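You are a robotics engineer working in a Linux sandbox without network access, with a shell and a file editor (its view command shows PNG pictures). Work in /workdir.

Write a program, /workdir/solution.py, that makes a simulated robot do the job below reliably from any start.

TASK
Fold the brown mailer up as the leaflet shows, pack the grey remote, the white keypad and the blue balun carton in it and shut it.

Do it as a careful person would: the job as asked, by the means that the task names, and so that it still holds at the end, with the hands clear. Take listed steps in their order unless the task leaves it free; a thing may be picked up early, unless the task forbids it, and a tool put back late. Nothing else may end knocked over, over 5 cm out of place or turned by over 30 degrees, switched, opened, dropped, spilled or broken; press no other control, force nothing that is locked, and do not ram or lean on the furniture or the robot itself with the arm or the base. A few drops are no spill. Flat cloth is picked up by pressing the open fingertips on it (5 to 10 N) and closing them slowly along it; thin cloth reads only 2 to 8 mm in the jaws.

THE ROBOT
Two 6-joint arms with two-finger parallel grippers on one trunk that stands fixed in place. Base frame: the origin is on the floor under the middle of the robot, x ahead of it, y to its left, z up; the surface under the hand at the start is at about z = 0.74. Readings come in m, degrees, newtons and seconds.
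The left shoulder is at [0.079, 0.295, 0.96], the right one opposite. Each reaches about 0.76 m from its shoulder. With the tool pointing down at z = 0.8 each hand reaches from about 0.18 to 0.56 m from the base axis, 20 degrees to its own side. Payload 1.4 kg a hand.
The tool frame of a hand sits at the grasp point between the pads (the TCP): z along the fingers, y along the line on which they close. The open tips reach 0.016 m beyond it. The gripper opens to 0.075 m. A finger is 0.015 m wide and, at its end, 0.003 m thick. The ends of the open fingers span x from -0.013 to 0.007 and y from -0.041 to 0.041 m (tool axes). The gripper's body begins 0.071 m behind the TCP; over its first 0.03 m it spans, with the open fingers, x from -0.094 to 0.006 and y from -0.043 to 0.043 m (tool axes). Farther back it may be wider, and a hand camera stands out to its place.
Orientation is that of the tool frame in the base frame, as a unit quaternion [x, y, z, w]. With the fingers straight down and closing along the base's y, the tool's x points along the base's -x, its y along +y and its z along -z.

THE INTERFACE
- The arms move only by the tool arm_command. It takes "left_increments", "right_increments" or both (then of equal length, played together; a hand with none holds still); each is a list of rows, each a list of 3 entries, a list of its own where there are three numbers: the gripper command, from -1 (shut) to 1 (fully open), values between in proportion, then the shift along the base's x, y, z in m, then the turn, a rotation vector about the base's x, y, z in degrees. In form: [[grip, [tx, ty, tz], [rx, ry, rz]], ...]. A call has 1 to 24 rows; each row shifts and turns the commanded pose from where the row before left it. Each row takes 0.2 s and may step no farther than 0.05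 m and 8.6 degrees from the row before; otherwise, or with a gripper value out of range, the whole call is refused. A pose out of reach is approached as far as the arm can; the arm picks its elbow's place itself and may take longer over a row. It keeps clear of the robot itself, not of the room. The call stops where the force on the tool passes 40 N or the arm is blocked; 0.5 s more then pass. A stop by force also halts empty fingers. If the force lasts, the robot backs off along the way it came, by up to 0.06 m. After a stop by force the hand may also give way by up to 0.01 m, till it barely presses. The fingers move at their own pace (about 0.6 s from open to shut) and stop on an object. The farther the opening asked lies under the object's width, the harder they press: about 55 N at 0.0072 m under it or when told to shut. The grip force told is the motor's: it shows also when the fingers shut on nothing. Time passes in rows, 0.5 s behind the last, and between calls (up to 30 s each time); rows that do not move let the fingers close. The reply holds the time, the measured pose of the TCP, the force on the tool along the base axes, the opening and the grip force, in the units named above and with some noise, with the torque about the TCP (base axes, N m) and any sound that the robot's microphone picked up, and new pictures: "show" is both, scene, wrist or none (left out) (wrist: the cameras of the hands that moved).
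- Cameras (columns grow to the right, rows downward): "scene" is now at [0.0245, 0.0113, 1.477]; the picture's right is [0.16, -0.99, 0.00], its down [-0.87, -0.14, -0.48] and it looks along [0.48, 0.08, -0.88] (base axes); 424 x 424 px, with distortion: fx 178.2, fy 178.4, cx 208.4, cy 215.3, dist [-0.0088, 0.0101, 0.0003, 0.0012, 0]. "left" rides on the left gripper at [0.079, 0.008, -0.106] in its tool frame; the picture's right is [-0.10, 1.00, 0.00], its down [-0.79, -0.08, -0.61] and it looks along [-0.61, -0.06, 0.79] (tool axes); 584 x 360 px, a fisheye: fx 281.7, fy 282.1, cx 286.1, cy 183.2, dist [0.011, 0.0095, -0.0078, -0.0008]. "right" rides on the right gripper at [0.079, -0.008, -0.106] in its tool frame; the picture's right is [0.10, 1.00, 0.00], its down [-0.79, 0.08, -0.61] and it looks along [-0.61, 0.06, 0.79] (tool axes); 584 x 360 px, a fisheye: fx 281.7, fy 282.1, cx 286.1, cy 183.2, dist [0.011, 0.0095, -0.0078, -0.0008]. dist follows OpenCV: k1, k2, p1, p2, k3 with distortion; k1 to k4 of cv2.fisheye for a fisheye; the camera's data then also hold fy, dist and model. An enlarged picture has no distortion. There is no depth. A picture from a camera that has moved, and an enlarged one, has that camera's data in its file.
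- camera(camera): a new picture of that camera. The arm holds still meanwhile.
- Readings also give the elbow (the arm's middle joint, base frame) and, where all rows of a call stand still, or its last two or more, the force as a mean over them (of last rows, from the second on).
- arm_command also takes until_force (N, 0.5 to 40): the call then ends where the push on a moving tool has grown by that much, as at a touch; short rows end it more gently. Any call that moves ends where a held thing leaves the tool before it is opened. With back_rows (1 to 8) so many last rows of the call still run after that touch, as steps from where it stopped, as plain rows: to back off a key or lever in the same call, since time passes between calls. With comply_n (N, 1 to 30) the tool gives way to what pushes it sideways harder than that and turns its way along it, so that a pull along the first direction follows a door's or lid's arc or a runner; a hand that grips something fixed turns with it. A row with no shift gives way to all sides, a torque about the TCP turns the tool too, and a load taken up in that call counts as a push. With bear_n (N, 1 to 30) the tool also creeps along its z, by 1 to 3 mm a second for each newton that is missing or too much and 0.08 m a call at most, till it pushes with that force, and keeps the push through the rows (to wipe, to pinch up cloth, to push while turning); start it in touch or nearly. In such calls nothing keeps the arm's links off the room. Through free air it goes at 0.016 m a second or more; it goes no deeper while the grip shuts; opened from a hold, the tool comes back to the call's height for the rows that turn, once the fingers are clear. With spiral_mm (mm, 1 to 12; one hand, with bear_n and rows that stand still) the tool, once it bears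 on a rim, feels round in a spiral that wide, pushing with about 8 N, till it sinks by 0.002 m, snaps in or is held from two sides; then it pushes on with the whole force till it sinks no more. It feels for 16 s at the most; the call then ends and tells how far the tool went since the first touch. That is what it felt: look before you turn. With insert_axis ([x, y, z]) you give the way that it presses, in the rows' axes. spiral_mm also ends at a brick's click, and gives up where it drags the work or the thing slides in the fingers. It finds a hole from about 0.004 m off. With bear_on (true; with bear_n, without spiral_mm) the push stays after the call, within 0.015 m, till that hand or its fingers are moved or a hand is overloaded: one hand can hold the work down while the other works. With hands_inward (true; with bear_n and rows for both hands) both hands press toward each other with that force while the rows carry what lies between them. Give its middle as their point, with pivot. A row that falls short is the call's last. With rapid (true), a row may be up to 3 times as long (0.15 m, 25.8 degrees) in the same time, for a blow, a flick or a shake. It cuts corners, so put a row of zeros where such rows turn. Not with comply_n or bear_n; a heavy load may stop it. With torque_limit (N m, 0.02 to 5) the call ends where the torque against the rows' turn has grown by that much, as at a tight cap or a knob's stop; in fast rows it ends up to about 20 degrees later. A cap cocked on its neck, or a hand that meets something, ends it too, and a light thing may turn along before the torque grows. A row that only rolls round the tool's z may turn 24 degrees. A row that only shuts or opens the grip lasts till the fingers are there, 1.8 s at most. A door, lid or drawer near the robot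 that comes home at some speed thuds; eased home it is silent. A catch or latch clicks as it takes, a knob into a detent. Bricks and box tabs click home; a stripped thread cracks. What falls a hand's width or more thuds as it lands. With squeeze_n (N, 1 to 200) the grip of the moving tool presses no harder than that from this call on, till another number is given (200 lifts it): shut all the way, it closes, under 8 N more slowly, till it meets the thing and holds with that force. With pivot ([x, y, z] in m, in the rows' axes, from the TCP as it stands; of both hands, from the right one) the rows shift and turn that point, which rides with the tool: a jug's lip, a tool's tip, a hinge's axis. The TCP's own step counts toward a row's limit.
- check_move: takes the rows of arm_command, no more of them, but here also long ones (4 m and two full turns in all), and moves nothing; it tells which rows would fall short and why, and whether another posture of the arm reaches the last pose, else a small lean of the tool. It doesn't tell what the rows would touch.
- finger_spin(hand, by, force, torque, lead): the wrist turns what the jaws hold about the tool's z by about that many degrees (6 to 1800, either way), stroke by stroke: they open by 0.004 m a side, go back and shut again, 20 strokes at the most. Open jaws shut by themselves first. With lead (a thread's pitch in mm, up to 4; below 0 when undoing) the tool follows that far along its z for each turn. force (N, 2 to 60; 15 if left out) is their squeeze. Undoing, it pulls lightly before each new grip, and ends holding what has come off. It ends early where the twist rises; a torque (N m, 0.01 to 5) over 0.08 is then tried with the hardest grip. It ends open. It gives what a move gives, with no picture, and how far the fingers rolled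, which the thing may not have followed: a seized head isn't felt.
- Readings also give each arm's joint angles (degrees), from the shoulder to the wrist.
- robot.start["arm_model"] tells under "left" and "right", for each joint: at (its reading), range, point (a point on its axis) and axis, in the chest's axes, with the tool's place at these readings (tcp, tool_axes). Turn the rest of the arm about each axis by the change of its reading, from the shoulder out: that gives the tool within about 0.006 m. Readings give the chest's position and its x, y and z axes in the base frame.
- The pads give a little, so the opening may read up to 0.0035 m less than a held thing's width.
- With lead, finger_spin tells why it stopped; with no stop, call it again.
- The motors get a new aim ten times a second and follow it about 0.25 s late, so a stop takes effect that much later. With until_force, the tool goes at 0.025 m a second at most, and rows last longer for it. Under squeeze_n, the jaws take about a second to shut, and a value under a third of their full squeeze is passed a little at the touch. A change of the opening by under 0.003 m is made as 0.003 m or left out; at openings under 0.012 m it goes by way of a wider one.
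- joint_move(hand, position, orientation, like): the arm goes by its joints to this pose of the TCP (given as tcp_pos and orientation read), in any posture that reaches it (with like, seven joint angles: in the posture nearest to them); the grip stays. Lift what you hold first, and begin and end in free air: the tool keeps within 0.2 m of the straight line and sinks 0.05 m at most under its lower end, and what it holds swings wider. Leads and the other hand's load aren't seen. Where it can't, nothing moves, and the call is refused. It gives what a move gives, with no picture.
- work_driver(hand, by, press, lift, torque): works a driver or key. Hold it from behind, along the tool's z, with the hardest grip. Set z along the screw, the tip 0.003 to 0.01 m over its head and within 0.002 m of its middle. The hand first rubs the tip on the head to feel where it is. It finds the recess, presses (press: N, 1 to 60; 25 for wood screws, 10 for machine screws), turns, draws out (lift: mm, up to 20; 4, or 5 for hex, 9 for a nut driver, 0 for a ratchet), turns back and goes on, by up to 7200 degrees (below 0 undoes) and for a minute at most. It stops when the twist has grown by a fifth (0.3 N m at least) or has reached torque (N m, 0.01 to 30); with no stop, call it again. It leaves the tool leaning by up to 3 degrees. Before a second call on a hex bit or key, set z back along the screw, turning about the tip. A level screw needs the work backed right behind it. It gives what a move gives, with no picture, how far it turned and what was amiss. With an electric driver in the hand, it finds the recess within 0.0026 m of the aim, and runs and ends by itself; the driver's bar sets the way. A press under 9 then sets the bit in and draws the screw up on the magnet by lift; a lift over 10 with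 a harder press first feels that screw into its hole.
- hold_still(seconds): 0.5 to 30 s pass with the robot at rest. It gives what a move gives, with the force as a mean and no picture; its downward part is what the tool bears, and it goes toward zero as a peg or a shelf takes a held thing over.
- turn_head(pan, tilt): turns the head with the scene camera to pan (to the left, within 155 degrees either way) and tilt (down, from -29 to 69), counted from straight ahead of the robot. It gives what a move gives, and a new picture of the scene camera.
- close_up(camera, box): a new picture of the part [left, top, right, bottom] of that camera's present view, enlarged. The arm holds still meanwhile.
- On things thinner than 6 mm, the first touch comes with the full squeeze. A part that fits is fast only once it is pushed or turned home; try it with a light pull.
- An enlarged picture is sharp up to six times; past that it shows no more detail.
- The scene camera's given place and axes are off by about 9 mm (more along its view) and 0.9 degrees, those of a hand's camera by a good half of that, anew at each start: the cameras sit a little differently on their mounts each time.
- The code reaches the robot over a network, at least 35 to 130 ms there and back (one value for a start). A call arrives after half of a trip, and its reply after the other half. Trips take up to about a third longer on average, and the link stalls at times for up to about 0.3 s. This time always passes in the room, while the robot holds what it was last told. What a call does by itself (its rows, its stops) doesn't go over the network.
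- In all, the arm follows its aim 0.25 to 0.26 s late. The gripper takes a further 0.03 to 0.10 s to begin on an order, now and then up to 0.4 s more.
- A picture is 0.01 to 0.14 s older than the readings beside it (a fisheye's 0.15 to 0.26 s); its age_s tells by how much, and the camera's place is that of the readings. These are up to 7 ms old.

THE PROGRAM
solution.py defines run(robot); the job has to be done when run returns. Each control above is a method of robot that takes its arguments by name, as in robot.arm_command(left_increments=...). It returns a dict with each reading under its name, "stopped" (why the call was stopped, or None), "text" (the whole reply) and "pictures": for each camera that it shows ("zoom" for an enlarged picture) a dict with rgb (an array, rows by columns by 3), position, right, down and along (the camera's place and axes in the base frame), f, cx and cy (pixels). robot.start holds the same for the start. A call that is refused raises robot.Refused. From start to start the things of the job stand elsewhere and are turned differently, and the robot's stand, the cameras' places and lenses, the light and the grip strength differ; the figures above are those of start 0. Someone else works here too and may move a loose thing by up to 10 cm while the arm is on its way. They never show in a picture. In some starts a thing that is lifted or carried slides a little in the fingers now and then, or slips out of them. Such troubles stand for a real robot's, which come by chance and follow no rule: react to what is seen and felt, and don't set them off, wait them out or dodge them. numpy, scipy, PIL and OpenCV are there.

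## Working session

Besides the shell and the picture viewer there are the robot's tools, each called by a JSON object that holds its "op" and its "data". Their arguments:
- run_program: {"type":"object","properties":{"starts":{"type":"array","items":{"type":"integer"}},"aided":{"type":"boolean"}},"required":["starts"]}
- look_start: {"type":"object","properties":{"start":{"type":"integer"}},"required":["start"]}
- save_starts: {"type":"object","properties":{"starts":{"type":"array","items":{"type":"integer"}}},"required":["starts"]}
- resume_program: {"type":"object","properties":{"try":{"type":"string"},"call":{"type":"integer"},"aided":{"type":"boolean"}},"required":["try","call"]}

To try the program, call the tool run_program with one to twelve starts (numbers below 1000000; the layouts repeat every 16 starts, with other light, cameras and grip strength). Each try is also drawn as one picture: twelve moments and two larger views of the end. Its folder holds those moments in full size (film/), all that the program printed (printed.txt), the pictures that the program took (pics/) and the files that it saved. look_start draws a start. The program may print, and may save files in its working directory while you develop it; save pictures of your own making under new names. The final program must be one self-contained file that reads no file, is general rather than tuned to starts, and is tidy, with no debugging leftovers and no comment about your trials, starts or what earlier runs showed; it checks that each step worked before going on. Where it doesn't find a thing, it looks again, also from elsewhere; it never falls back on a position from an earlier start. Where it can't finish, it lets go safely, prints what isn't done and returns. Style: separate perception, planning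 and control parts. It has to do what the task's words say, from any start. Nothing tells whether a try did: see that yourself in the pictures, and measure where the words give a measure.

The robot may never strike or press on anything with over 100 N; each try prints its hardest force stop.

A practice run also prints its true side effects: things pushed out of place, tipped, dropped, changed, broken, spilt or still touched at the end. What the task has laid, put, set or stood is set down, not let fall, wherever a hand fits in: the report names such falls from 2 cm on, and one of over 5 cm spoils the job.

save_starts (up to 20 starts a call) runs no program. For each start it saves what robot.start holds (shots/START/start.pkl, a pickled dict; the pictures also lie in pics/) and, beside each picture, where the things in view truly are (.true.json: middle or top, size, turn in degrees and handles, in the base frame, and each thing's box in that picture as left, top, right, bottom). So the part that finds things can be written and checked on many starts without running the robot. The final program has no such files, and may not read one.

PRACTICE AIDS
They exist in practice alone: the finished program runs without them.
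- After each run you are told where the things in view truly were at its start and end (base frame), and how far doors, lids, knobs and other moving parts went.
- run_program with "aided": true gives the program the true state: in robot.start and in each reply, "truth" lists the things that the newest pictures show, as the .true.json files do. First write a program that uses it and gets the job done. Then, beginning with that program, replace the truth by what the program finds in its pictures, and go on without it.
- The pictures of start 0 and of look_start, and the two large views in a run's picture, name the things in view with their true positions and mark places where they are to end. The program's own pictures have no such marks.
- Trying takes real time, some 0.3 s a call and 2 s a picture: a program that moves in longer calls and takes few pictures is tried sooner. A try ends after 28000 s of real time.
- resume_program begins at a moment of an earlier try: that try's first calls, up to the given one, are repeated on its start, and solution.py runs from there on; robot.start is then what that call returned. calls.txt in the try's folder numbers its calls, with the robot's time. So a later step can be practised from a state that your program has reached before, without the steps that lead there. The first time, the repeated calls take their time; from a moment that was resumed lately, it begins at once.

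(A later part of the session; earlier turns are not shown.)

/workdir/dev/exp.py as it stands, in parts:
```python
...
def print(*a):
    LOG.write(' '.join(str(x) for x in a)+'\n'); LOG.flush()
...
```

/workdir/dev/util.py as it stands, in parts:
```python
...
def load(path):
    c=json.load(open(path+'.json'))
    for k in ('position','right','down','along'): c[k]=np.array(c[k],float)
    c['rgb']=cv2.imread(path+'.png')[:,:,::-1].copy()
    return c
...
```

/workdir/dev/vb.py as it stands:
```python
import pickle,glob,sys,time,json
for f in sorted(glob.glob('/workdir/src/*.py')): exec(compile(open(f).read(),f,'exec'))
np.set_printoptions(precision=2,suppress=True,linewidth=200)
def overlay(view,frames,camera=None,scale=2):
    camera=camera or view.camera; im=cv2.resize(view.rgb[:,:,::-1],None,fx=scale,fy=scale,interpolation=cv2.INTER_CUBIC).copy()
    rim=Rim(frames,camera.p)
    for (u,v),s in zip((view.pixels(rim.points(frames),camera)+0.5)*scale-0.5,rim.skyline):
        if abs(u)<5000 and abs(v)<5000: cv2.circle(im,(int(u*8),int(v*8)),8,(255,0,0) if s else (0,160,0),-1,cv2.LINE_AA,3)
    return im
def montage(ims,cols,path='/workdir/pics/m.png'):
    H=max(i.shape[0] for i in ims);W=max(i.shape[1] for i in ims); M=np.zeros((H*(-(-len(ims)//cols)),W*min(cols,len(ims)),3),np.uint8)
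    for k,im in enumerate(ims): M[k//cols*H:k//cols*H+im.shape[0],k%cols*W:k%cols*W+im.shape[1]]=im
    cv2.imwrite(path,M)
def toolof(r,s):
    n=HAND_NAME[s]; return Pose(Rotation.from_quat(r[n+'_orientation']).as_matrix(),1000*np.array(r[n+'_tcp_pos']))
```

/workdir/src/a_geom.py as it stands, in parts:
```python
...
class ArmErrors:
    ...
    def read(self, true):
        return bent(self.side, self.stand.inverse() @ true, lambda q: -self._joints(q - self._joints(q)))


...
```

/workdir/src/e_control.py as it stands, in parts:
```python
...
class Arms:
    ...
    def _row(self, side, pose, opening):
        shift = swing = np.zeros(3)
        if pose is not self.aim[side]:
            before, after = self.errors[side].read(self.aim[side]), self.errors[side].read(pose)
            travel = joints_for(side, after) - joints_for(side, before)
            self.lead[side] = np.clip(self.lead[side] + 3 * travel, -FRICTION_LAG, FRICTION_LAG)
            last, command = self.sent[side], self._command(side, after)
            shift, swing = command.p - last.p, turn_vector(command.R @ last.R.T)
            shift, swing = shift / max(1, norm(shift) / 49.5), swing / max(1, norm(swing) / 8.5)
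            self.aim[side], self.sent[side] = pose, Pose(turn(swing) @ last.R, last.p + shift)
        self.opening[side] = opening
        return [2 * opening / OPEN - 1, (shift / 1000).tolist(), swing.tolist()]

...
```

{"op": "run_program", "data": {"starts": [16,17,18,19,20,21,22,23], "aided": true}}

```text
start 16: the program ran to its end; ended at 78 s after 46 calls; force stops 0; side effects: none; picture: runs/091_start16/film.png
truly, at the start (base frame, m): brown mailer middle [0.393, 0.149, 0.741], turned -92.0 degrees; grey remote middle [0.303, 0.374, 0.748], turned -168.0 degrees; brown mailer inside top [0.397, 0.149, 0.743], turned -92.0 degrees; white keypad middle [0.37, -0.263, 0.748], turned -90.0 degrees; blue balun carton middle [0.578, -0.225, 0.748], turned 12.0 degrees; brown mailer right inner wall middle [0.387, -0.056, 0.741], turned to 0.0 degrees (shut 90.0, open 0.0); brown mailer right wall top middle [0.388, -0.02, 0.741], turned to 0.0 degrees (shut 90.0, open 0.0); brown mailer right front ear middle [0.301, 0.031, 0.741], turned to -0.0 degrees (shut 90.0, open 0.0); brown mailer left front ear middle [0.308, 0.271, 0.741], turned to -0.0 degrees (shut 90.0, open 0.0); brown mailer right outer wall middle [0.389, 0.017, 0.741], turned to -0.0 degrees (shut 90.0, open 0.0); brown mailer front wall middle [0.304, 0.151, 0.741], turned to 0.0 degrees (shut 90.0, open 0.0); brown mailer left outer wall middle [0.397, 0.281, 0.741], turned to -0.0 degrees (shut 90.0, open 0.0); brown mailer left wall top middle [0.399, 0.317, 0.741], turned to 0.0 degrees (shut 90.0, open 0.0); brown mailer left inner wall middle [0.4, 0.354, 0.741], turned to 0.0 degrees (shut 90.0, open 0.0); brown mailer right back ear middle [0.478, 0.026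, 0.741], turned to 0.0 degrees (shut 90.0, open 0.0); brown mailer left back ear middle [0.486, 0.266, 0.741], turned to 0.0 degrees (shut 90.0, open 0.0)
truly, at the end (base frame, m): brown mailer middle [0.393, 0.149, 0.741], turned -92.0 degrees; grey remote middle [0.303, 0.374, 0.748], turned -168.0 degrees; brown mailer inside top [0.397, 0.149, 0.743], turned -92.0 degrees; white keypad middle [0.37, -0.263, 0.748], turned -90.0 degrees; blue balun carton middle [0.578, -0.225, 0.748], turned 12.0 degrees; brown mailer left inner wall middle [0.4, 0.354, 0.741], turned to 0.0 degrees (shut 90.0, open 0.0); brown mailer left front ear middle [0.308, 0.271, 0.741], turned to -0.0 degrees (shut 90.0, open 0.0); emitter middle [0.438, -0.58, 0.763], turned -90.0 degrees; brown mailer left wall top middle [0.399, 0.317, 0.741], turned to 0.0 degrees (shut 90.0, open 0.0); ribbed block middle [0.438, -0.58, 0.748], turned -90.0 degrees; brown mailer left outer wall middle [0.397, 0.281, 0.741], turned to -0.0 degrees (shut 90.0, open 0.0); brown mailer left back ear middle [0.486, 0.266, 0.741], turned to 0.0 degrees (shut 90.0, open 0.0); burnt emitter middle [0.548, -0.58, 0.763], turned -90.0 degrees; floodlight housing middle [0.438, -0.76, 0.779], turned -90.0 degrees; brown mailer front wall middle [0.304, 0.151, 0.741], turned to 0.0 degrees (shut 90.0, open 0.0); ribbed block middle [0.548, -0.58, 0.748], turned -90.0 degrees
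truly, parts that move: brown mailer right inner wall turns from 90 (shut) to 0 (open) degrees: 0 at the start, 0 to 0 on the way, 0 at the end; brown mailer right wall top turns from 90 (shut) to 0 (open) degrees: 0 at the start, 0 to 0 on the way, 0 at the end; brown mailer right front ear turns from 90 (shut) to 0 (open) degrees: -0 at the start, -0 to -0 on the way, -0 at the end; brown mailer left front ear turns from 90 (shut) to 0 (open) degrees: -0 at the start, -0 to -0 on the way, -0 at the end; brown mailer right outer wall turns from 90 (shut) to 0 (open) degrees: -0 at the start, -0 to -0 on the way, -0 at the end; brown mailer front wall turns from 90 (shut) to 0 (open) degrees: 0 at the start, 0 to 0 on the way, 0 at the end; brown mailer left outer wall turns from 90 (shut) to 0 (open) degrees: -0 at the start, -0 to -0 on the way, -0 at the end; brown mailer left wall top turns from 90 (shut) to 0 (open) degrees: 0 at the start, 0 to 0 on the way, 0 at the end

start 17: the program ran to its end; ended at 73 s after 46 calls; force stops 0; side effects: none; picture: runs/091_start17/film.png
truly, at the start (base frame, m): brown mailer middle [0.361, -0.109, 0.741], turned -80.0 degrees; grey remote middle [0.474, 0.228, 0.748], turned -175.0 degrees; brown mailer inside top [0.365, -0.108, 0.743], turned -80.0 degrees; white keypad middle [0.28, -0.478, 0.748], turned -37.0 degrees; blue balun carton middle [0.466, -0.414, 0.748], turned 144.0 degrees; brown mailer left front ear middle [0.254, -0.006, 0.741], turned to -0.0 degrees (shut 90.0, open 0.0); brown mailer left outer wall middle [0.339, 0.021, 0.741], turned to -0.0 degrees (shut 90.0, open 0.0); brown mailer left wall top middle [0.333, 0.057, 0.741], turned to 0.0 degrees (shut 90.0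, open 0.0); brown mailer left inner wall middle [0.327, 0.093, 0.741], turned to 0.0 degrees (shut 90.0, open 0.0); brown mailer front wall middle [0.273, -0.124, 0.741], turned to 0.0 degrees (shut 90.0, open 0.0); brown mailer left back ear middle [0.429, 0.024, 0.741], turned to 0.0 degrees (shut 90.0, open 0.0); brown mailer back wall middle [0.45, -0.094, 0.741], turned to -0.0 degrees (shut 90.0, open 0.0); brown mailer right inner wall middle [0.396, -0.311, 0.741], turned to 0.0 degrees (shut 90.0, open 0.0); brown mailer right wall top middle [0.39, -0.276, 0.741], turned to 0.0 degrees (shut 90.0, open 0.0); brown mailer right front ear middle [0.294, -0.242, 0.741], turned to -0.0 degrees (shut 90.0, open 0.0); brown mailer right outer wall middle [0.383, -0.239, 0.741], turned to -0.0 degrees (shut 90.0, open 0.0)
truly, at the end (base frame, m): brown mailer middle [0.361, -0.109, 0.741], turned -80.0 degrees; grey remote middle [0.474, 0.228, 0.748], turned -175.0 degrees; brown mailer inside top [0.365, -0.108, 0.743], turned -80.0 degrees; white keypad middle [0.28, -0.478, 0.748], turned -37.0 degrees; blue balun carton middle [0.466, -0.414, 0.748], turned 144.0 degrees; brown mailer right inner wall middle [0.396, -0.311, 0.741], turned to 0.0 degrees (shut 90.0, open 0.0); brown mailer right front ear middle [0.294, -0.242, 0.741], turned to -0.0 degrees (shut 90.0, open 0.0); brown mailer right wall top middle [0.39, -0.276, 0.741], turned to 0.0 degrees (shut 90.0, open 0.0); brown mailer right outer wall middle [0.383, -0.239, 0.741], turned to -0.0 degrees (shut 90.0, open 0.0); emitter middle [0.388, -0.73, 0.763], turned -90.0 degrees; ribbed block middle [0.388, -0.73, 0.748], turned -90.0 degrees; brown mailer right back ear middle [0.469,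 -0.213, 0.741], turned to 0.0 degrees (shut 90.0, open 0.0); burnt emitter middle [0.498, -0.73, 0.763], turned -90.0 degrees; brown mailer front wall middle [0.273, -0.124, 0.741], turned to 0.0 degrees (shut 90.0, open 0.0); ribbed block middle [0.498, -0.73, 0.748], turned -90.0 degrees; brown mailer left inner wall middle [0.327, 0.093, 0.741], turned to 0.0 degrees (shut 90.0, open 0.0)
truly, parts that move: brown mailer left front ear turns from 90 (shut) to 0 (open) degrees: -0 at the start, -0 to -0 on the way, -0 at the end; brown mailer left outer wall turns from 90 (shut) to 0 (open) degrees: -0 at the start, -0 to -0 on the way, -0 at the end; brown mailer left wall top turns from 90 (shut) to 0 (open) degrees: 0 at the start, 0 to 0 on the way, 0 at the end; brown mailer left inner wall turns from 90 (shut) to 0 (open) degrees: 0 at the start, 0 to 0 on the way, 0 at the end; brown mailer front wall turns from 90 (shut) to 0 (open) degrees: 0 at the start, 0 to 0 on the way, 0 at the end; brown mailer left back ear turns from 90 (shut) to 0 (open) degrees: 0 at the start, 0 to 0 on the way, 0 at the end; brown mailer back wall turns from 90 (shut) to 0 (open) degrees: -0 at the start, -0 to -0 on the way, -0 at the end; brown mailer right inner wall turns from 90 (shut) to 0 (open) degrees: 0 at the start, 0 to 0 on the way, 0 at the end

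start 18: the program ran to its end; ended at 74 s after 46 calls; force stops 0; side effects: none; picture: runs/091_start18/film.png
truly, at the start (base frame, m): brown mailer middle [0.438, 0.025, 0.741], turned -75.0 degrees; grey remote middle [0.662, 0.315, 0.748], turned 131.0 degrees; brown mailer inside top [0.442, 0.026, 0.743], turned -75.0 degrees; white keypad middle [0.466, -0.296, 0.748], turned -92.0 degrees; blue balun carton middle [0.656, -0.146, 0.748], turned -147.0 degrees; brown mailer right front ear middle [0.384, -0.114, 0.741], turned to -0.0 degrees (shut 90.0, open 0.0); brown mailer left front ear middle [0.321, 0.117, 0.741], turned to -0.0 degrees (shut 90.0, open 0.0); brown mailer front wall middle [0.351, 0.001, 0.741], turned to -0.0 degrees (shut 90.0, open 0.0); brown mailer left outer wall middle [0.403, 0.152, 0.741], turned to -0.0 degrees (shut 90.0, open 0.0); brown mailer left wall top middle [0.393, 0.188, 0.741], turned to 0.0 degrees (shut 90.0, open 0.0); brown mailer right outer wall middle [0.473, -0.102, 0.741], turned to -0.0 degrees (shut 90.0, open 0.0); brown mailer right wall top middle [0.483, -0.138, 0.741], turned to 0.0 degrees (shut 90.0, open 0.0); brown mailer left inner wall middle [0.384, 0.223, 0.741], turned to 0.0 degrees (shut 90.0, open 0.0); brown mailer right inner wall middle [0.492, -0.173, 0.741], turned to 0.0 degrees (shut 90.0, open 0.0); brown mailer left back ear middle [0.492, 0.164, 0.741], turned to 0.0 degrees (shut 90.0, open 0.0); brown mailer right back ear middle [0.555, -0.067, 0.741], turned to 0.0 degrees (shut 90.0, open 0.0)
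truly, at the end (base frame, m): brown mailer middle [0.438, 0.025, 0.741], turned -75.0 degrees; grey remote middle [0.662, 0.315, 0.748], turned 131.0 degrees; brown mailer inside top [0.442, 0.026, 0.743], turned -75.0 degrees; white keypad middle [0.466, -0.296, 0.748], turned -92.0 degrees; blue balun carton middle [0.656, -0.146, 0.748], turned -147.0 degrees; brown mailer left inner wall middle [0.384, 0.223, 0.741], turned to 0.0 degrees (shut 90.0, open 0.0); emitter middle [0.538, -0.58, 0.763], turned -90.0 degrees; ribbed block middle [0.538, -0.58, 0.748], turned -90.0 degrees; brown mailer left wall top middle [0.393, 0.188, 0.741], turned to 0.0 degrees (shut 90.0, open 0.0); brown mailer left outer wall middle [0.403, 0.152, 0.741], turned to -0.0 degrees (shut 90.0, open 0.0); brown mailer left front ear middle [0.321, 0.117, 0.741], turned to -0.0 degrees (shut 90.0, open 0.0); floodlight housing middle [0.538, -0.76, 0.779], turned -90.0 degrees
truly, parts that move: brown mailer right front ear turns from 90 (shut) to 0 (open) degrees: -0 at the start, -0 to -0 on the way, -0 at the end; brown mailer left front ear turns from 90 (shut) to 0 (open) degrees: -0 at the start, -0 to -0 on the way, -0 at the end; brown mailer front wall turns from 90 (shut) to 0 (open) degrees: -0 at the start, -0 to -0 on the way, -0 at the end; brown mailer left outer wall turns from 90 (shut) to 0 (open) degrees: -0 at the start, -0 to -0 on the way, -0 at the end; brown mailer left wall top turns from 90 (shut) to 0 (open) degrees: 0 at the start, 0 to 0 on the way, 0 at the end; brown mailer right outer wall turns from 90 (shut) to 0 (open) degrees: -0 at the start, -0 to -0 on the way, -0 at the end; brown mailer right wall top turns from 90 (shut) to 0 (open) degrees: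 0 at the start, 0 to 0 on the way, 0 at the end; brown mailer left inner wall turns from 90 (shut) to 0 (open) degrees: 0 at the start, 0 to 0 on the way, 0 at the end

start 19: the program crashed; ended at 1 s after 2 calls; force stops 0; side effects: none; picture: runs/091_start19/film.png
truly, at the start (base frame, m): brown mailer middle [0.476, -0.051, 0.741], turned 18.0 degrees; grey remote middle [0.395, 0.393, 0.748], turned -116.0 degrees; brown mailer inside top [0.475, -0.047, 0.743], turned 18.0 degrees; white keypad middle [0.499, -0.242, 0.748], turned -148.0 degrees; blue balun carton middle [0.383, -0.35, 0.748], turned -160.0 degrees; brown mailer left lid wing middle [0.316, 0.086, 0.741], turned to 0.0 degrees (shut 90.0, open 0.0); brown mailer left front ear middle [0.389, -0.172, 0.741], turned to -0.0 degrees (shut 90.0, open 0.0); brown mailer left wall top middle [0.315, -0.102, 0.741], turned to 0.0 degrees (shut 90.0, open 0.0); brown mailer left outer wall middle [0.351, -0.091, 0.741], turned to -0.0 degrees (shut 90.0, open 0.0); brown mailer left inner wall middle [0.281, -0.113, 0.741], turned to 0.0 degrees (shut 90.0, open 0.0); brown mailer lid middle [0.423, 0.119, 0.741], turned to -0.0 degrees (shut 90.0, open 0.0); brown mailer left back ear middle [0.335, -0.003, 0.741], turned to 0.0 degrees (shut 90.0, open 0.0); brown mailer tuck flap middle [0.397, 0.2, 0.741], turned to -0.0 degrees (shut 90.0, open 0.0); brown mailer back wall middle [0.449, 0.035, 0.741], turned to -0.0 degrees (shut 90.0, open 0.0); brown mailer front wall middle [0.504, -0.136, 0.741], turned to 0.0 degrees (shut 90.0, open 0.0); brown mailer right lid wing middle [0.529, 0.153, 0.741], turned to 0.0 degrees (shut 90.0, open 0.0)
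truly, at the end (base frame, m): brown mailer middle [0.476, -0.051, 0.741], turned 18.0 degrees; grey remote middle [0.395, 0.393, 0.748], turned -116.0 degrees; brown mailer inside top [0.475, -0.047, 0.743], turned 18.0 degrees; white keypad middle [0.499, -0.242, 0.748], turned -148.0 degrees; blue balun carton middle [0.383, -0.35, 0.748], turned -160.0 degrees; brown mailer left lid wing middle [0.316, 0.086, 0.741], turned to 0.0 degrees (shut 90.0, open 0.0); brown mailer left front ear middle [0.389, -0.172, 0.741], turned to -0.0 degrees (shut 90.0, open 0.0); brown mailer left wall top middle [0.315, -0.102, 0.741], turned to 0.0 degrees (shut 90.0, open 0.0); brown mailer left outer wall middle [0.351, -0.091, 0.741], turned to -0.0 degrees (shut 90.0, open 0.0); brown mailer left inner wall middle [0.281, -0.113, 0.741], turned to 0.0 degrees (shut 90.0, open 0.0); brown mailer lid middle [0.423, 0.119, 0.741], turned to -0.0 degrees (shut 90.0, open 0.0); brown mailer left back ear middle [0.335, -0.003, 0.741], turned to 0.0 degrees (shut 90.0, open 0.0); brown mailer tuck flap middle [0.397, 0.2, 0.741], turned to -0.0 degrees (shut 90.0, open 0.0); brown mailer back wall middle [0.449, 0.035, 0.741], turned to -0.0 degrees (shut 90.0, open 0.0); brown mailer front wall middle [0.504, -0.136, 0.741], turned to 0.0 degrees (shut 90.0, open 0.0); brown mailer right lid wing middle [0.529, 0.153, 0.741], turned to 0.0 degrees (shut 90.0, open 0.0)
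truly, parts that move: brown mailer left lid wing turns from 90 (shut) to 0 (open) degrees: 0 at the start, 0 to 0 on the way, 0 at the end; brown mailer left front ear turns from 90 (shut) to 0 (open) degrees: -0 at the start, -0 to -0 on the way, -0 at the end; brown mailer left wall top turns from 90 (shut) to 0 (open) degrees: 0 at the start, 0 to 0 on the way, 0 at the end; brown mailer left outer wall turns from 90 (shut) to 0 (open) degrees: -0 at the start, -0 to -0 on the way, -0 at the end; brown mailer left inner wall turns from 90 (shut) to 0 (open) degrees: 0 at the start, 0 to 0 on the way, 0 at the end; brown mailer lid turns from 90 (shut) to 0 (open) degrees: -0 at the start, -0 to -0 on the way, -0 at the end; brown mailer left back ear turns from 90 (shut) to 0 (open) degrees: 0 at the start, 0 to 0 on the way, 0 at the end; brown mailer tuck flap turns from 90 (shut) to 0 (open) degrees: -0 at the start, -0 to -0 on the way, -0 at the end
Traceback (most recent call last):
  File "solution.py", line 768, in run
    A.move_both({s:[rest_pose(s)] for s in SIDES}); x=r.turn_head(pan=0,tilt=60); out['scene']=x['pictures']['scene']; out['rest_r']=keep(x)
    ~~~~~~~~~~~^^^^^^^^^^^^^^^^^^^^^^^^^^^^^^^^^^^
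  File "solution.py", line 681, in move_both
    self.reading = self.robot.arm_command(show='none', **rows, **options)
                   ~~~~~~~~~~~~~~~~~~~~~~^^^^^^^^^^^^^^^^^^^^^^^^^^^^^^^^
  File "solution.py", line 748, in call
    r = f(**kw); s.n += 1; s._take(name, kw, r); return r
Refused: 1.0026666666666664 is not a number from -1 to 1

start 20: the program ran to its end; ended at 70 s after 46 calls; force stops 0; side effects: none; picture: runs/091_start20/film.png
truly, at the start (base frame, m): brown mailer middle [0.292, 0.028, 0.741], turned -104.0 degrees; grey remote middle [0.452, 0.37, 0.748], turned 15.0 degrees; brown mailer inside top [0.296, 0.027, 0.743], turned -104.0 degrees; white keypad middle [0.344, -0.412, 0.748], turned -164.0 degrees; blue balun carton middle [0.361, -0.259, 0.748], turned -52.0 degrees; brown mailer left outer wall middle [0.324, 0.156, 0.741], turned to -0.0 degrees (shut 90.0, open 0.0); brown mailer right back ear middle [0.348, -0.111, 0.741], turned to 0.0 degrees (shut 90.0, open 0.0); brown mailer left wall top middle [0.333, 0.191, 0.741], turned to 0.0 degrees (shut 90.0, open 0.0); brown mailer left front ear middle [0.235, 0.166, 0.741], turned to -0.0 degrees (shut 90.0, open 0.0); brown mailer left back ear middle [0.407, 0.122, 0.741], turned to 0.0 degrees (shut 90.0, open 0.0); brown mailer right lid wing middle [0.437, -0.125, 0.741], turned to 0.0 degrees (shut 90.0, open 0.0); brown mailer left inner wall middle [0.342, 0.226, 0.741], turned to 0.0 degrees (shut 90.0, open 0.0); brown mailer right wall top middle [0.25, -0.136, 0.741], turned to 0.0 degrees (shut 90.0, open 0.0); brown mailer right inner wall middle [0.241, -0.171, 0.741], turned to 0.0 degrees (shut 90.0, open 0.0); brown mailer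 right outer wall middle [0.259, -0.1, 0.741], turned to -0.0 degrees (shut 90.0, open 0.0); brown mailer front wall middle [0.205, 0.049, 0.741], turned to 0.0 degrees (shut 90.0, open 0.0)
truly, at the end (base frame, m): brown mailer middle [0.292, 0.028, 0.741], turned -104.0 degrees; grey remote middle [0.452, 0.37, 0.748], turned 15.0 degrees; brown mailer inside top [0.296, 0.027, 0.743], turned -104.0 degrees; white keypad middle [0.344, -0.412, 0.748], turned -164.0 degrees; blue balun carton middle [0.361, -0.259, 0.748], turned -52.0 degrees; emitter middle [0.388, -0.63, 0.763], turned -90.0 degrees; ribbed block middle [0.388, -0.63, 0.748], turned -90.0 degrees; brown mailer left inner wall middle [0.342, 0.226, 0.741], turned to 0.0 degrees (shut 90.0, open 0.0); burnt emitter middle [0.498, -0.63, 0.763], turned -90.0 degrees; ribbed block middle [0.498, -0.63, 0.748], turned -90.0 degrees; brown mailer right inner wall middle [0.241, -0.171, 0.741], turned to 0.0 degrees (shut 90.0, open 0.0); brown mailer left wall top middle [0.333, 0.191, 0.741], turned to 0.0 degrees (shut 90.0, open 0.0); brown mailer left front ear middle [0.235, 0.166, 0.741], turned to -0.0 degrees (shut 90.0, open 0.0); brown mailer left outer wall middle [0.324, 0.156, 0.741], turned to -0.0 degrees (shut 90.0, open 0.0); brown mailer right wall top middle [0.25, -0.136, 0.741], turned to 0.0 degrees (shut 90.0, open 0.0); floodlight housing middle [0.388, -0.81, 0.779], turned -90.0 degrees
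truly, parts that move: brown mailer left outer wall turns from 90 (shut) to 0 (open) degrees: -0 at the start, -0 to -0 on the way, -0 at the end; brown mailer right back ear turns from 90 (shut) to 0 (open) degrees: 0 at the start, 0 to 0 on the way, 0 at the end; brown mailer left wall top turns from 90 (shut) to 0 (open) degrees: 0 at the start, 0 to 0 on the way, 0 at the end; brown mailer left front ear turns from 90 (shut) to 0 (open) degrees: -0 at the start, -0 to -0 on the way, -0 at the end; brown mailer left back ear turns from 90 (shut) to 0 (open) degrees: 0 at the start, 0 to 0 on the way, 0 at the end; brown mailer right lid wing turns from 90 (shut) to 0 (open) degrees: 0 at the start, 0 to 0 on the way, 0 at the end; brown mailer left inner wall turns from 90 (shut) to 0 (open) degrees: 0 at the start, 0 to 0 on the way, 0 at the end; brown mailer right wall top turns from 90 (shut) to 0 (open) degrees: 0 at the start, 0 to 0 on the way, 0 at the end

start 21: the program ran to its end; ended at 77 s after 46 calls; force stops 0; side effects: none; picture: runs/091_start21/film.png
truly, at the start (base frame, m): brown mailer middle [0.373, -0.006, 0.741], turned -83.0 degrees; grey remote middle [0.339, 0.347, 0.748], turned -123.0 degrees; brown mailer inside top [0.377, -0.005, 0.743], turned -83.0 degrees; white keypad middle [0.512, -0.228, 0.748], turned -46.0 degrees; blue balun carton middle [0.475, -0.409, 0.748], turned -29.0 degrees; brown mailer right inner wall middle [0.398, -0.209, 0.741], turned to 0.0 degrees (shut 90.0, open 0.0); brown mailer left outer wall middle [0.357, 0.125, 0.741], turned to -0.0 degrees (shut 90.0, open 0.0); brown mailer left front ear middle [0.27, 0.103, 0.741], turned to -0.0 degrees (shut 90.0, open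 0.0); brown mailer right wall top middle [0.393, -0.173, 0.741], turned to 0.0 degrees (shut 90.0, open 0.0); brown mailer left wall top middle [0.352, 0.162, 0.741], turned to 0.0 degrees (shut 90.0, open 0.0); brown mailer right outer wall middle [0.389, -0.137, 0.741], turned to -0.0 degrees (shut 90.0, open 0.0); brown mailer front wall middle [0.284, -0.017, 0.741], turned to 0.0 degrees (shut 90.0, open 0.0); brown mailer left inner wall middle [0.348, 0.198, 0.741], turned to 0.0 degrees (shut 90.0, open 0.0); brown mailer right front ear middle [0.3, -0.136, 0.741], turned to -0.0 degrees (shut 90.0, open 0.0); brown mailer left back ear middle [0.446, 0.124, 0.741], turned to 0.0 degrees (shut 90.0, open 0.0); brown mailer back wall middle [0.462, 0.005, 0.741], turned to -0.0 degrees (shut 90.0, open 0.0)
truly, at the end (base frame, m): brown mailer middle [0.373, -0.006, 0.741], turned -83.0 degrees; grey remote middle [0.339, 0.347, 0.748], turned -123.0 degrees; brown mailer inside top [0.377, -0.005, 0.743], turned -83.0 degrees; white keypad middle [0.512, -0.228, 0.748], turned -46.0 degrees; blue balun carton middle [0.475, -0.409, 0.748], turned -29.0 degrees; emitter middle [0.388, -0.63, 0.763], turned -90.0 degrees; ribbed block middle [0.388, -0.63, 0.748], turned -90.0 degrees; burnt emitter middle [0.498, -0.63, 0.763], turned -90.0 degrees; ribbed block middle [0.498, -0.63, 0.748], turned -90.0 degrees; brown mailer left inner wall middle [0.348, 0.198, 0.741], turned to 0.0 degrees (shut 90.0, open 0.0); brown mailer right inner wall middle [0.398, -0.209, 0.741], turned to 0.0 degrees (shut 90.0, open 0.0); brown mailer left wall top middle [0.352, 0.162, 0.741], turned to 0.0 degrees (shut 90.0, open 0.0); brown mailer right wall top middle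 [0.393, -0.173, 0.741], turned to 0.0 degrees (shut 90.0, open 0.0); brown mailer right front ear middle [0.3, -0.136, 0.741], turned to -0.0 degrees (shut 90.0, open 0.0); floodlight housing middle [0.388, -0.81, 0.779], turned -90.0 degrees; brown mailer right outer wall middle [0.389, -0.137, 0.741], turned to -0.0 degrees (shut 90.0, open 0.0)
truly, parts that move: brown mailer right inner wall turns from 90 (shut) to 0 (open) degrees: 0 at the start, 0 to 0 on the way, 0 at the end; brown mailer left outer wall turns from 90 (shut) to 0 (open) degrees: -0 at the start, -0 to -0 on the way, -0 at the end; brown mailer left front ear turns from 90 (shut) to 0 (open) degrees: -0 at the start, -0 to -0 on the way, -0 at the end; brown mailer right wall top turns from 90 (shut) to 0 (open) degrees: 0 at the start, 0 to 0 on the way, 0 at the end; brown mailer left wall top turns from 90 (shut) to 0 (open) degrees: 0 at the start, 0 to 0 on the way, 0 at the end; brown mailer right outer wall turns from 90 (shut) to 0 (open) degrees: -0 at the start, -0 to -0 on the way, -0 at the end; brown mailer front wall turns from 90 (shut) to 0 (open) degrees: 0 at the start, 0 to 0 on the way, 0 at the end; brown mailer left inner wall turns from 90 (shut) to 0 (open) degrees: 0 at the start, 0 to 0 on the way, 0 at the end

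start 22: the program crashed; ended at 1 s after 2 calls; force stops 0; side effects: none; picture: runs/091_start22/film.png
truly, at the start (base frame, m): brown mailer middle [0.486, 0.005, 0.741], turned 62.0 degrees; grey remote middle [0.34, 0.325, 0.748], turned 15.0 degrees; brown mailer inside top [0.482, 0.007, 0.743], turned 62.0 degrees; white keypad middle [0.478, -0.392, 0.748], turned 78.0 degrees; blue balun carton middle [0.274, -0.084, 0.748], turned -14.0 degrees; brown mailer lid middle [0.328, 0.088, 0.741], turned to -0.0 degrees (shut 90.0, open 0.0); brown mailer left inner wall middle [0.391, -0.177, 0.741], turned to 0.0 degrees (shut 90.0, open 0.0); brown mailer tuck flap middle [0.253, 0.127, 0.741], turned to -0.0 degrees (shut 90.0, open 0.0); brown mailer left wall top middle [0.407, -0.145, 0.741], turned to 0.0 degrees (shut 90.0, open 0.0); brown mailer right lid wing middle [0.38, 0.187, 0.741], turned to 0.0 degrees (shut 90.0, open 0.0); brown mailer left outer wall middle [0.425, -0.112, 0.741], turned to -0.0 degrees (shut 90.0, open 0.0); brown mailer back wall middle [0.406, 0.047, 0.741], turned to -0.0 degrees (shut 90.0, open 0.0); brown mailer left back ear middle [0.352, -0.06, 0.741], turned to 0.0 degrees (shut 90.0, open 0.0); brown mailer left lid wing middle [0.276, -0.011, 0.741], turned to 0.0 degrees (shut 90.0, open 0.0); brown mailer right back ear middle [0.463, 0.152, 0.741], turned to 0.0 degrees (shut 90.0, open 0.0); brown mailer left front ear middle [0.509, -0.143, 0.741], turned to -0.0 degrees (shut 90.0, open 0.0)
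truly, at the end (base frame, m): brown mailer middle [0.486, 0.005, 0.741], turned 62.0 degrees; grey remote middle [0.34, 0.325, 0.748], turned 15.0 degrees; brown mailer inside top [0.482, 0.007, 0.743], turned 62.0 degrees; white keypad middle [0.478, -0.392, 0.748], turned 78.0 degrees; blue balun carton middle [0.274, -0.084, 0.748], turned -14.0 degrees; brown mailer lid middle [0.328, 0.088, 0.741], turned to -0.0 degrees (shut 90.0, open 0.0); brown mailer left inner wall middle [0.391, -0.177, 0.741], turned to 0.0 degrees (shut 90.0, open 0.0); brown mailer tuck flap middle [0.253, 0.127, 0.741], turned to -0.0 degrees (shut 90.0, open 0.0); brown mailer left wall top middle [0.407, -0.145, 0.741], turned to 0.0 degrees (shut 90.0, open 0.0); brown mailer right lid wing middle [0.38, 0.187, 0.741], turned to 0.0 degrees (shut 90.0, open 0.0); brown mailer left outer wall middle [0.425, -0.112, 0.741], turned to -0.0 degrees (shut 90.0, open 0.0); brown mailer back wall middle [0.406, 0.047, 0.741], turned to -0.0 degrees (shut 90.0, open 0.0); brown mailer left back ear middle [0.352, -0.06, 0.741], turned to 0.0 degrees (shut 90.0, open 0.0); brown mailer left lid wing middle [0.276, -0.011, 0.741], turned to 0.0 degrees (shut 90.0, open 0.0); brown mailer right back ear middle [0.463, 0.152, 0.741], turned to 0.0 degrees (shut 90.0, open 0.0); brown mailer left front ear middle [0.509, -0.143, 0.741], turned to -0.0 degrees (shut 90.0, open 0.0)
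truly, parts that move: brown mailer lid turns from 90 (shut) to 0 (open) degrees: -0 at the start, -0 to -0 on the way, -0 at the end; brown mailer left inner wall turns from 90 (shut) to 0 (open) degrees: 0 at the start, 0 to 0 on the way, 0 at the end; brown mailer tuck flap turns from 90 (shut) to 0 (open) degrees: -0 at the start, -0 to -0 on the way, -0 at the end; brown mailer left wall top turns from 90 (shut) to 0 (open) degrees: 0 at the start, 0 to 0 on the way, 0 at the end; brown mailer right lid wing turns from 90 (shut) to 0 (open) degrees: 0 at the start, 0 to 0 on the way, 0 at the end; brown mailer left outer wall turns from 90 (shut) to 0 (open) degrees: -0 at the start, -0 to -0 on the way, -0 at the end; brown mailer back wall turns from 90 (shut) to 0 (open) degrees: -0 at the start, -0 to -0 on the way, -0 at the end; brown mailer left back ear turns from 90 (shut) to 0 (open) degrees: 0 at the start, 0 to 0 on the way, 0 at the end
Traceback (most recent call last):
  File "solution.py", line 768, in run
    A.move_both({s:[rest_pose(s)] for s in SIDES}); x=r.turn_head(pan=0,tilt=60); out['scene']=x['pictures']['scene']; out['rest_r']=keep(x)
    ~~~~~~~~~~~^^^^^^^^^^^^^^^^^^^^^^^^^^^^^^^^^^^
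  File "solution.py", line 681, in move_both
    self.reading = self.robot.arm_command(show='none', **rows, **options)
                   ~~~~~~~~~~~~~~~~~~~~~~^^^^^^^^^^^^^^^^^^^^^^^^^^^^^^^^
  File "solution.py", line 748, in call
    r = f(**kw); s.n += 1; s._take(name, kw, r); return r
Refused: 1.0026666666666664 is not a number from -1 to 1

start 23: the program crashed; ended at 1 s after 2 calls; force stops 0; side effects: none; picture: runs/091_start23/film.png
truly, at the start (base frame, m): brown mailer middle [0.397, -0.035, 0.741], turned -78.0 degrees; grey remote middle [0.336, 0.267, 0.748], turned 94.0 degrees; brown mailer inside top [0.401, -0.035, 0.743], turned -78.0 degrees; white keypad middle [0.355, -0.294, 0.748], turned -115.0 degrees; blue balun carton middle [0.345, -0.478, 0.748], turned -129.0 degrees; brown mailer left front ear middle [0.285, 0.063, 0.741], turned to -0.0 degrees (shut 90.0, open 0.0); brown mailer right front ear middle [0.335, -0.172, 0.741], turned to -0.0 degrees (shut 90.0, open 0.0); brown mailer front wall middle [0.309, -0.054, 0.741], turned to 0.0 degrees (shut 90.0, open 0.0); brown mailer left outer wall middle [0.369, 0.094, 0.741], turned to -0.0 degrees (shut 90.0, open 0.0); brown mailer right wall top middle [0.432, -0.201, 0.741], turned to 0.0 degrees (shut 90.0, open 0.0); brown mailer right inner wall middle [0.44, -0.236, 0.741], turned to 0.0 degrees (shut 90.0, open 0.0); brown mailer right outer wall middle [0.425, -0.164, 0.741], turned to -0.0 degrees (shut 90.0, open 0.0); brown mailer left wall top middle [0.361, 0.13, 0.741], turned to 0.0 degrees (shut 90.0, open 0.0); brown mailer left inner wall middle [0.354, 0.165, 0.741], turned to 0.0 degrees (shut 90.0, open 0.0); brown mailer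 left back ear middle [0.458, 0.101, 0.741], turned to 0.0 degrees (shut 90.0, open 0.0); brown mailer back wall middle [0.485, -0.016, 0.741], turned to -0.0 degrees (shut 90.0, open 0.0)
truly, at the end (base frame, m): brown mailer middle [0.397, -0.035, 0.741], turned -78.0 degrees; grey remote middle [0.336, 0.267, 0.748], turned 94.0 degrees; brown mailer inside top [0.401, -0.035, 0.743], turned -78.0 degrees; white keypad middle [0.355, -0.294, 0.748], turned -115.0 degrees; blue balun carton middle [0.345, -0.478, 0.748], turned -129.0 degrees; brown mailer left front ear middle [0.285, 0.063, 0.741], turned to -0.0 degrees (shut 90.0, open 0.0); brown mailer right front ear middle [0.335, -0.172, 0.741], turned to -0.0 degrees (shut 90.0, open 0.0); brown mailer front wall middle [0.309, -0.054, 0.741], turned to 0.0 degrees (shut 90.0, open 0.0); brown mailer left outer wall middle [0.369, 0.094, 0.741], turned to -0.0 degrees (shut 90.0, open 0.0); brown mailer right wall top middle [0.432, -0.201, 0.741], turned to 0.0 degrees (shut 90.0, open 0.0); brown mailer right inner wall middle [0.44, -0.236, 0.741], turned to 0.0 degrees (shut 90.0, open 0.0); brown mailer right outer wall middle [0.425, -0.164, 0.741], turned to -0.0 degrees (shut 90.0, open 0.0); brown mailer left wall top middle [0.361, 0.13, 0.741], turned to 0.0 degrees (shut 90.0, open 0.0); brown mailer left inner wall middle [0.354, 0.165, 0.741], turned to 0.0 degrees (shut 90.0, open 0.0); brown mailer left back ear middle [0.458, 0.101, 0.741], turned to 0.0 degrees (shut 90.0, open 0.0); brown mailer back wall middle [0.485, -0.016, 0.741], turned to -0.0 degrees (shut 90.0, open 0.0)
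truly, parts that move: brown mailer left front ear turns from 90 (shut) to 0 (open) degrees: -0 at the start, -0 to -0 on the way, -0 at the end; brown mailer right front ear turns from 90 (shut) to 0 (open) degrees: -0 at the start, -0 to -0 on the way, -0 at the end; brown mailer front wall turns from 90 (shut) to 0 (open) degrees: 0 at the start, 0 to 0 on the way, 0 at the end; brown mailer left outer wall turns from 90 (shut) to 0 (open) degrees: -0 at the start, -0 to -0 on the way, -0 at the end; brown mailer right wall top turns from 90 (shut) to 0 (open) degrees: 0 at the start, 0 to 0 on the way, 0 at the end; brown mailer right inner wall turns from 90 (shut) to 0 (open) degrees: 0 at the start, 0 to 0 on the way, 0 at the end; brown mailer right outer wall turns from 90 (shut) to 0 (open) degrees: -0 at the start, -0 to -0 on the way, -0 at the end; brown mailer left wall top turns from 90 (shut) to 0 (open) degrees: 0 at the start, 0 to 0 on the way, 0 at the end
Traceback (most recent call last):
  File "solution.py", line 768, in run
    A.move_both({s:[rest_pose(s)] for s in SIDES}); x=r.turn_head(pan=0,tilt=60); out['scene']=x['pictures']['scene']; out['rest_r']=keep(x)
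    ~~~~~~~~~~~^^^^^^^^^^^^^^^^^^^^^^^^^^^^^^^^^^^
  File "solution.py", line 681, in move_both
    self.reading = self.robot.arm_command(show='none', **rows, **options)
                   ~~~~~~~~~~~~~~~~~~~~~~^^^^^^^^^^^^^^^^^^^^^^^^^^^^^^^^
  File "solution.py", line 748, in call
    r = f(**kw); s.n += 1; s._take(name, kw, r); return r
Refused: 1.0026666666666664 is not a number from -1 to 1
```

```bash
cd /workdir; sed -i 's|return \[2 \* opening / OPEN - 1,|return [min(1.0, 2 * opening / OPEN - 1),|' src/e_control.py; cat > dev/w3.py <<'EOF'
exec(open('/workdir/dev/vb.py').read())
ims=[]
for f in sorted(glob.glob('runs/091_*/cal.pkl')):
    D=pickle.load(open(f,'rb'))
    for k in ('rest','wide','blank'): ims.append(np.asarray(D[k]['rgb'])[:,:,::-1])
print([i.shape for i in ims[:3]]); montage([ims[i] for i in (0,3,6,9,1,4,7,10,13,2,11,14)],4)
EOF
python3 dev/w3.py
```

```text
[(424, 424, 3), (424, 424, 3), (424, 424, 3)]
```

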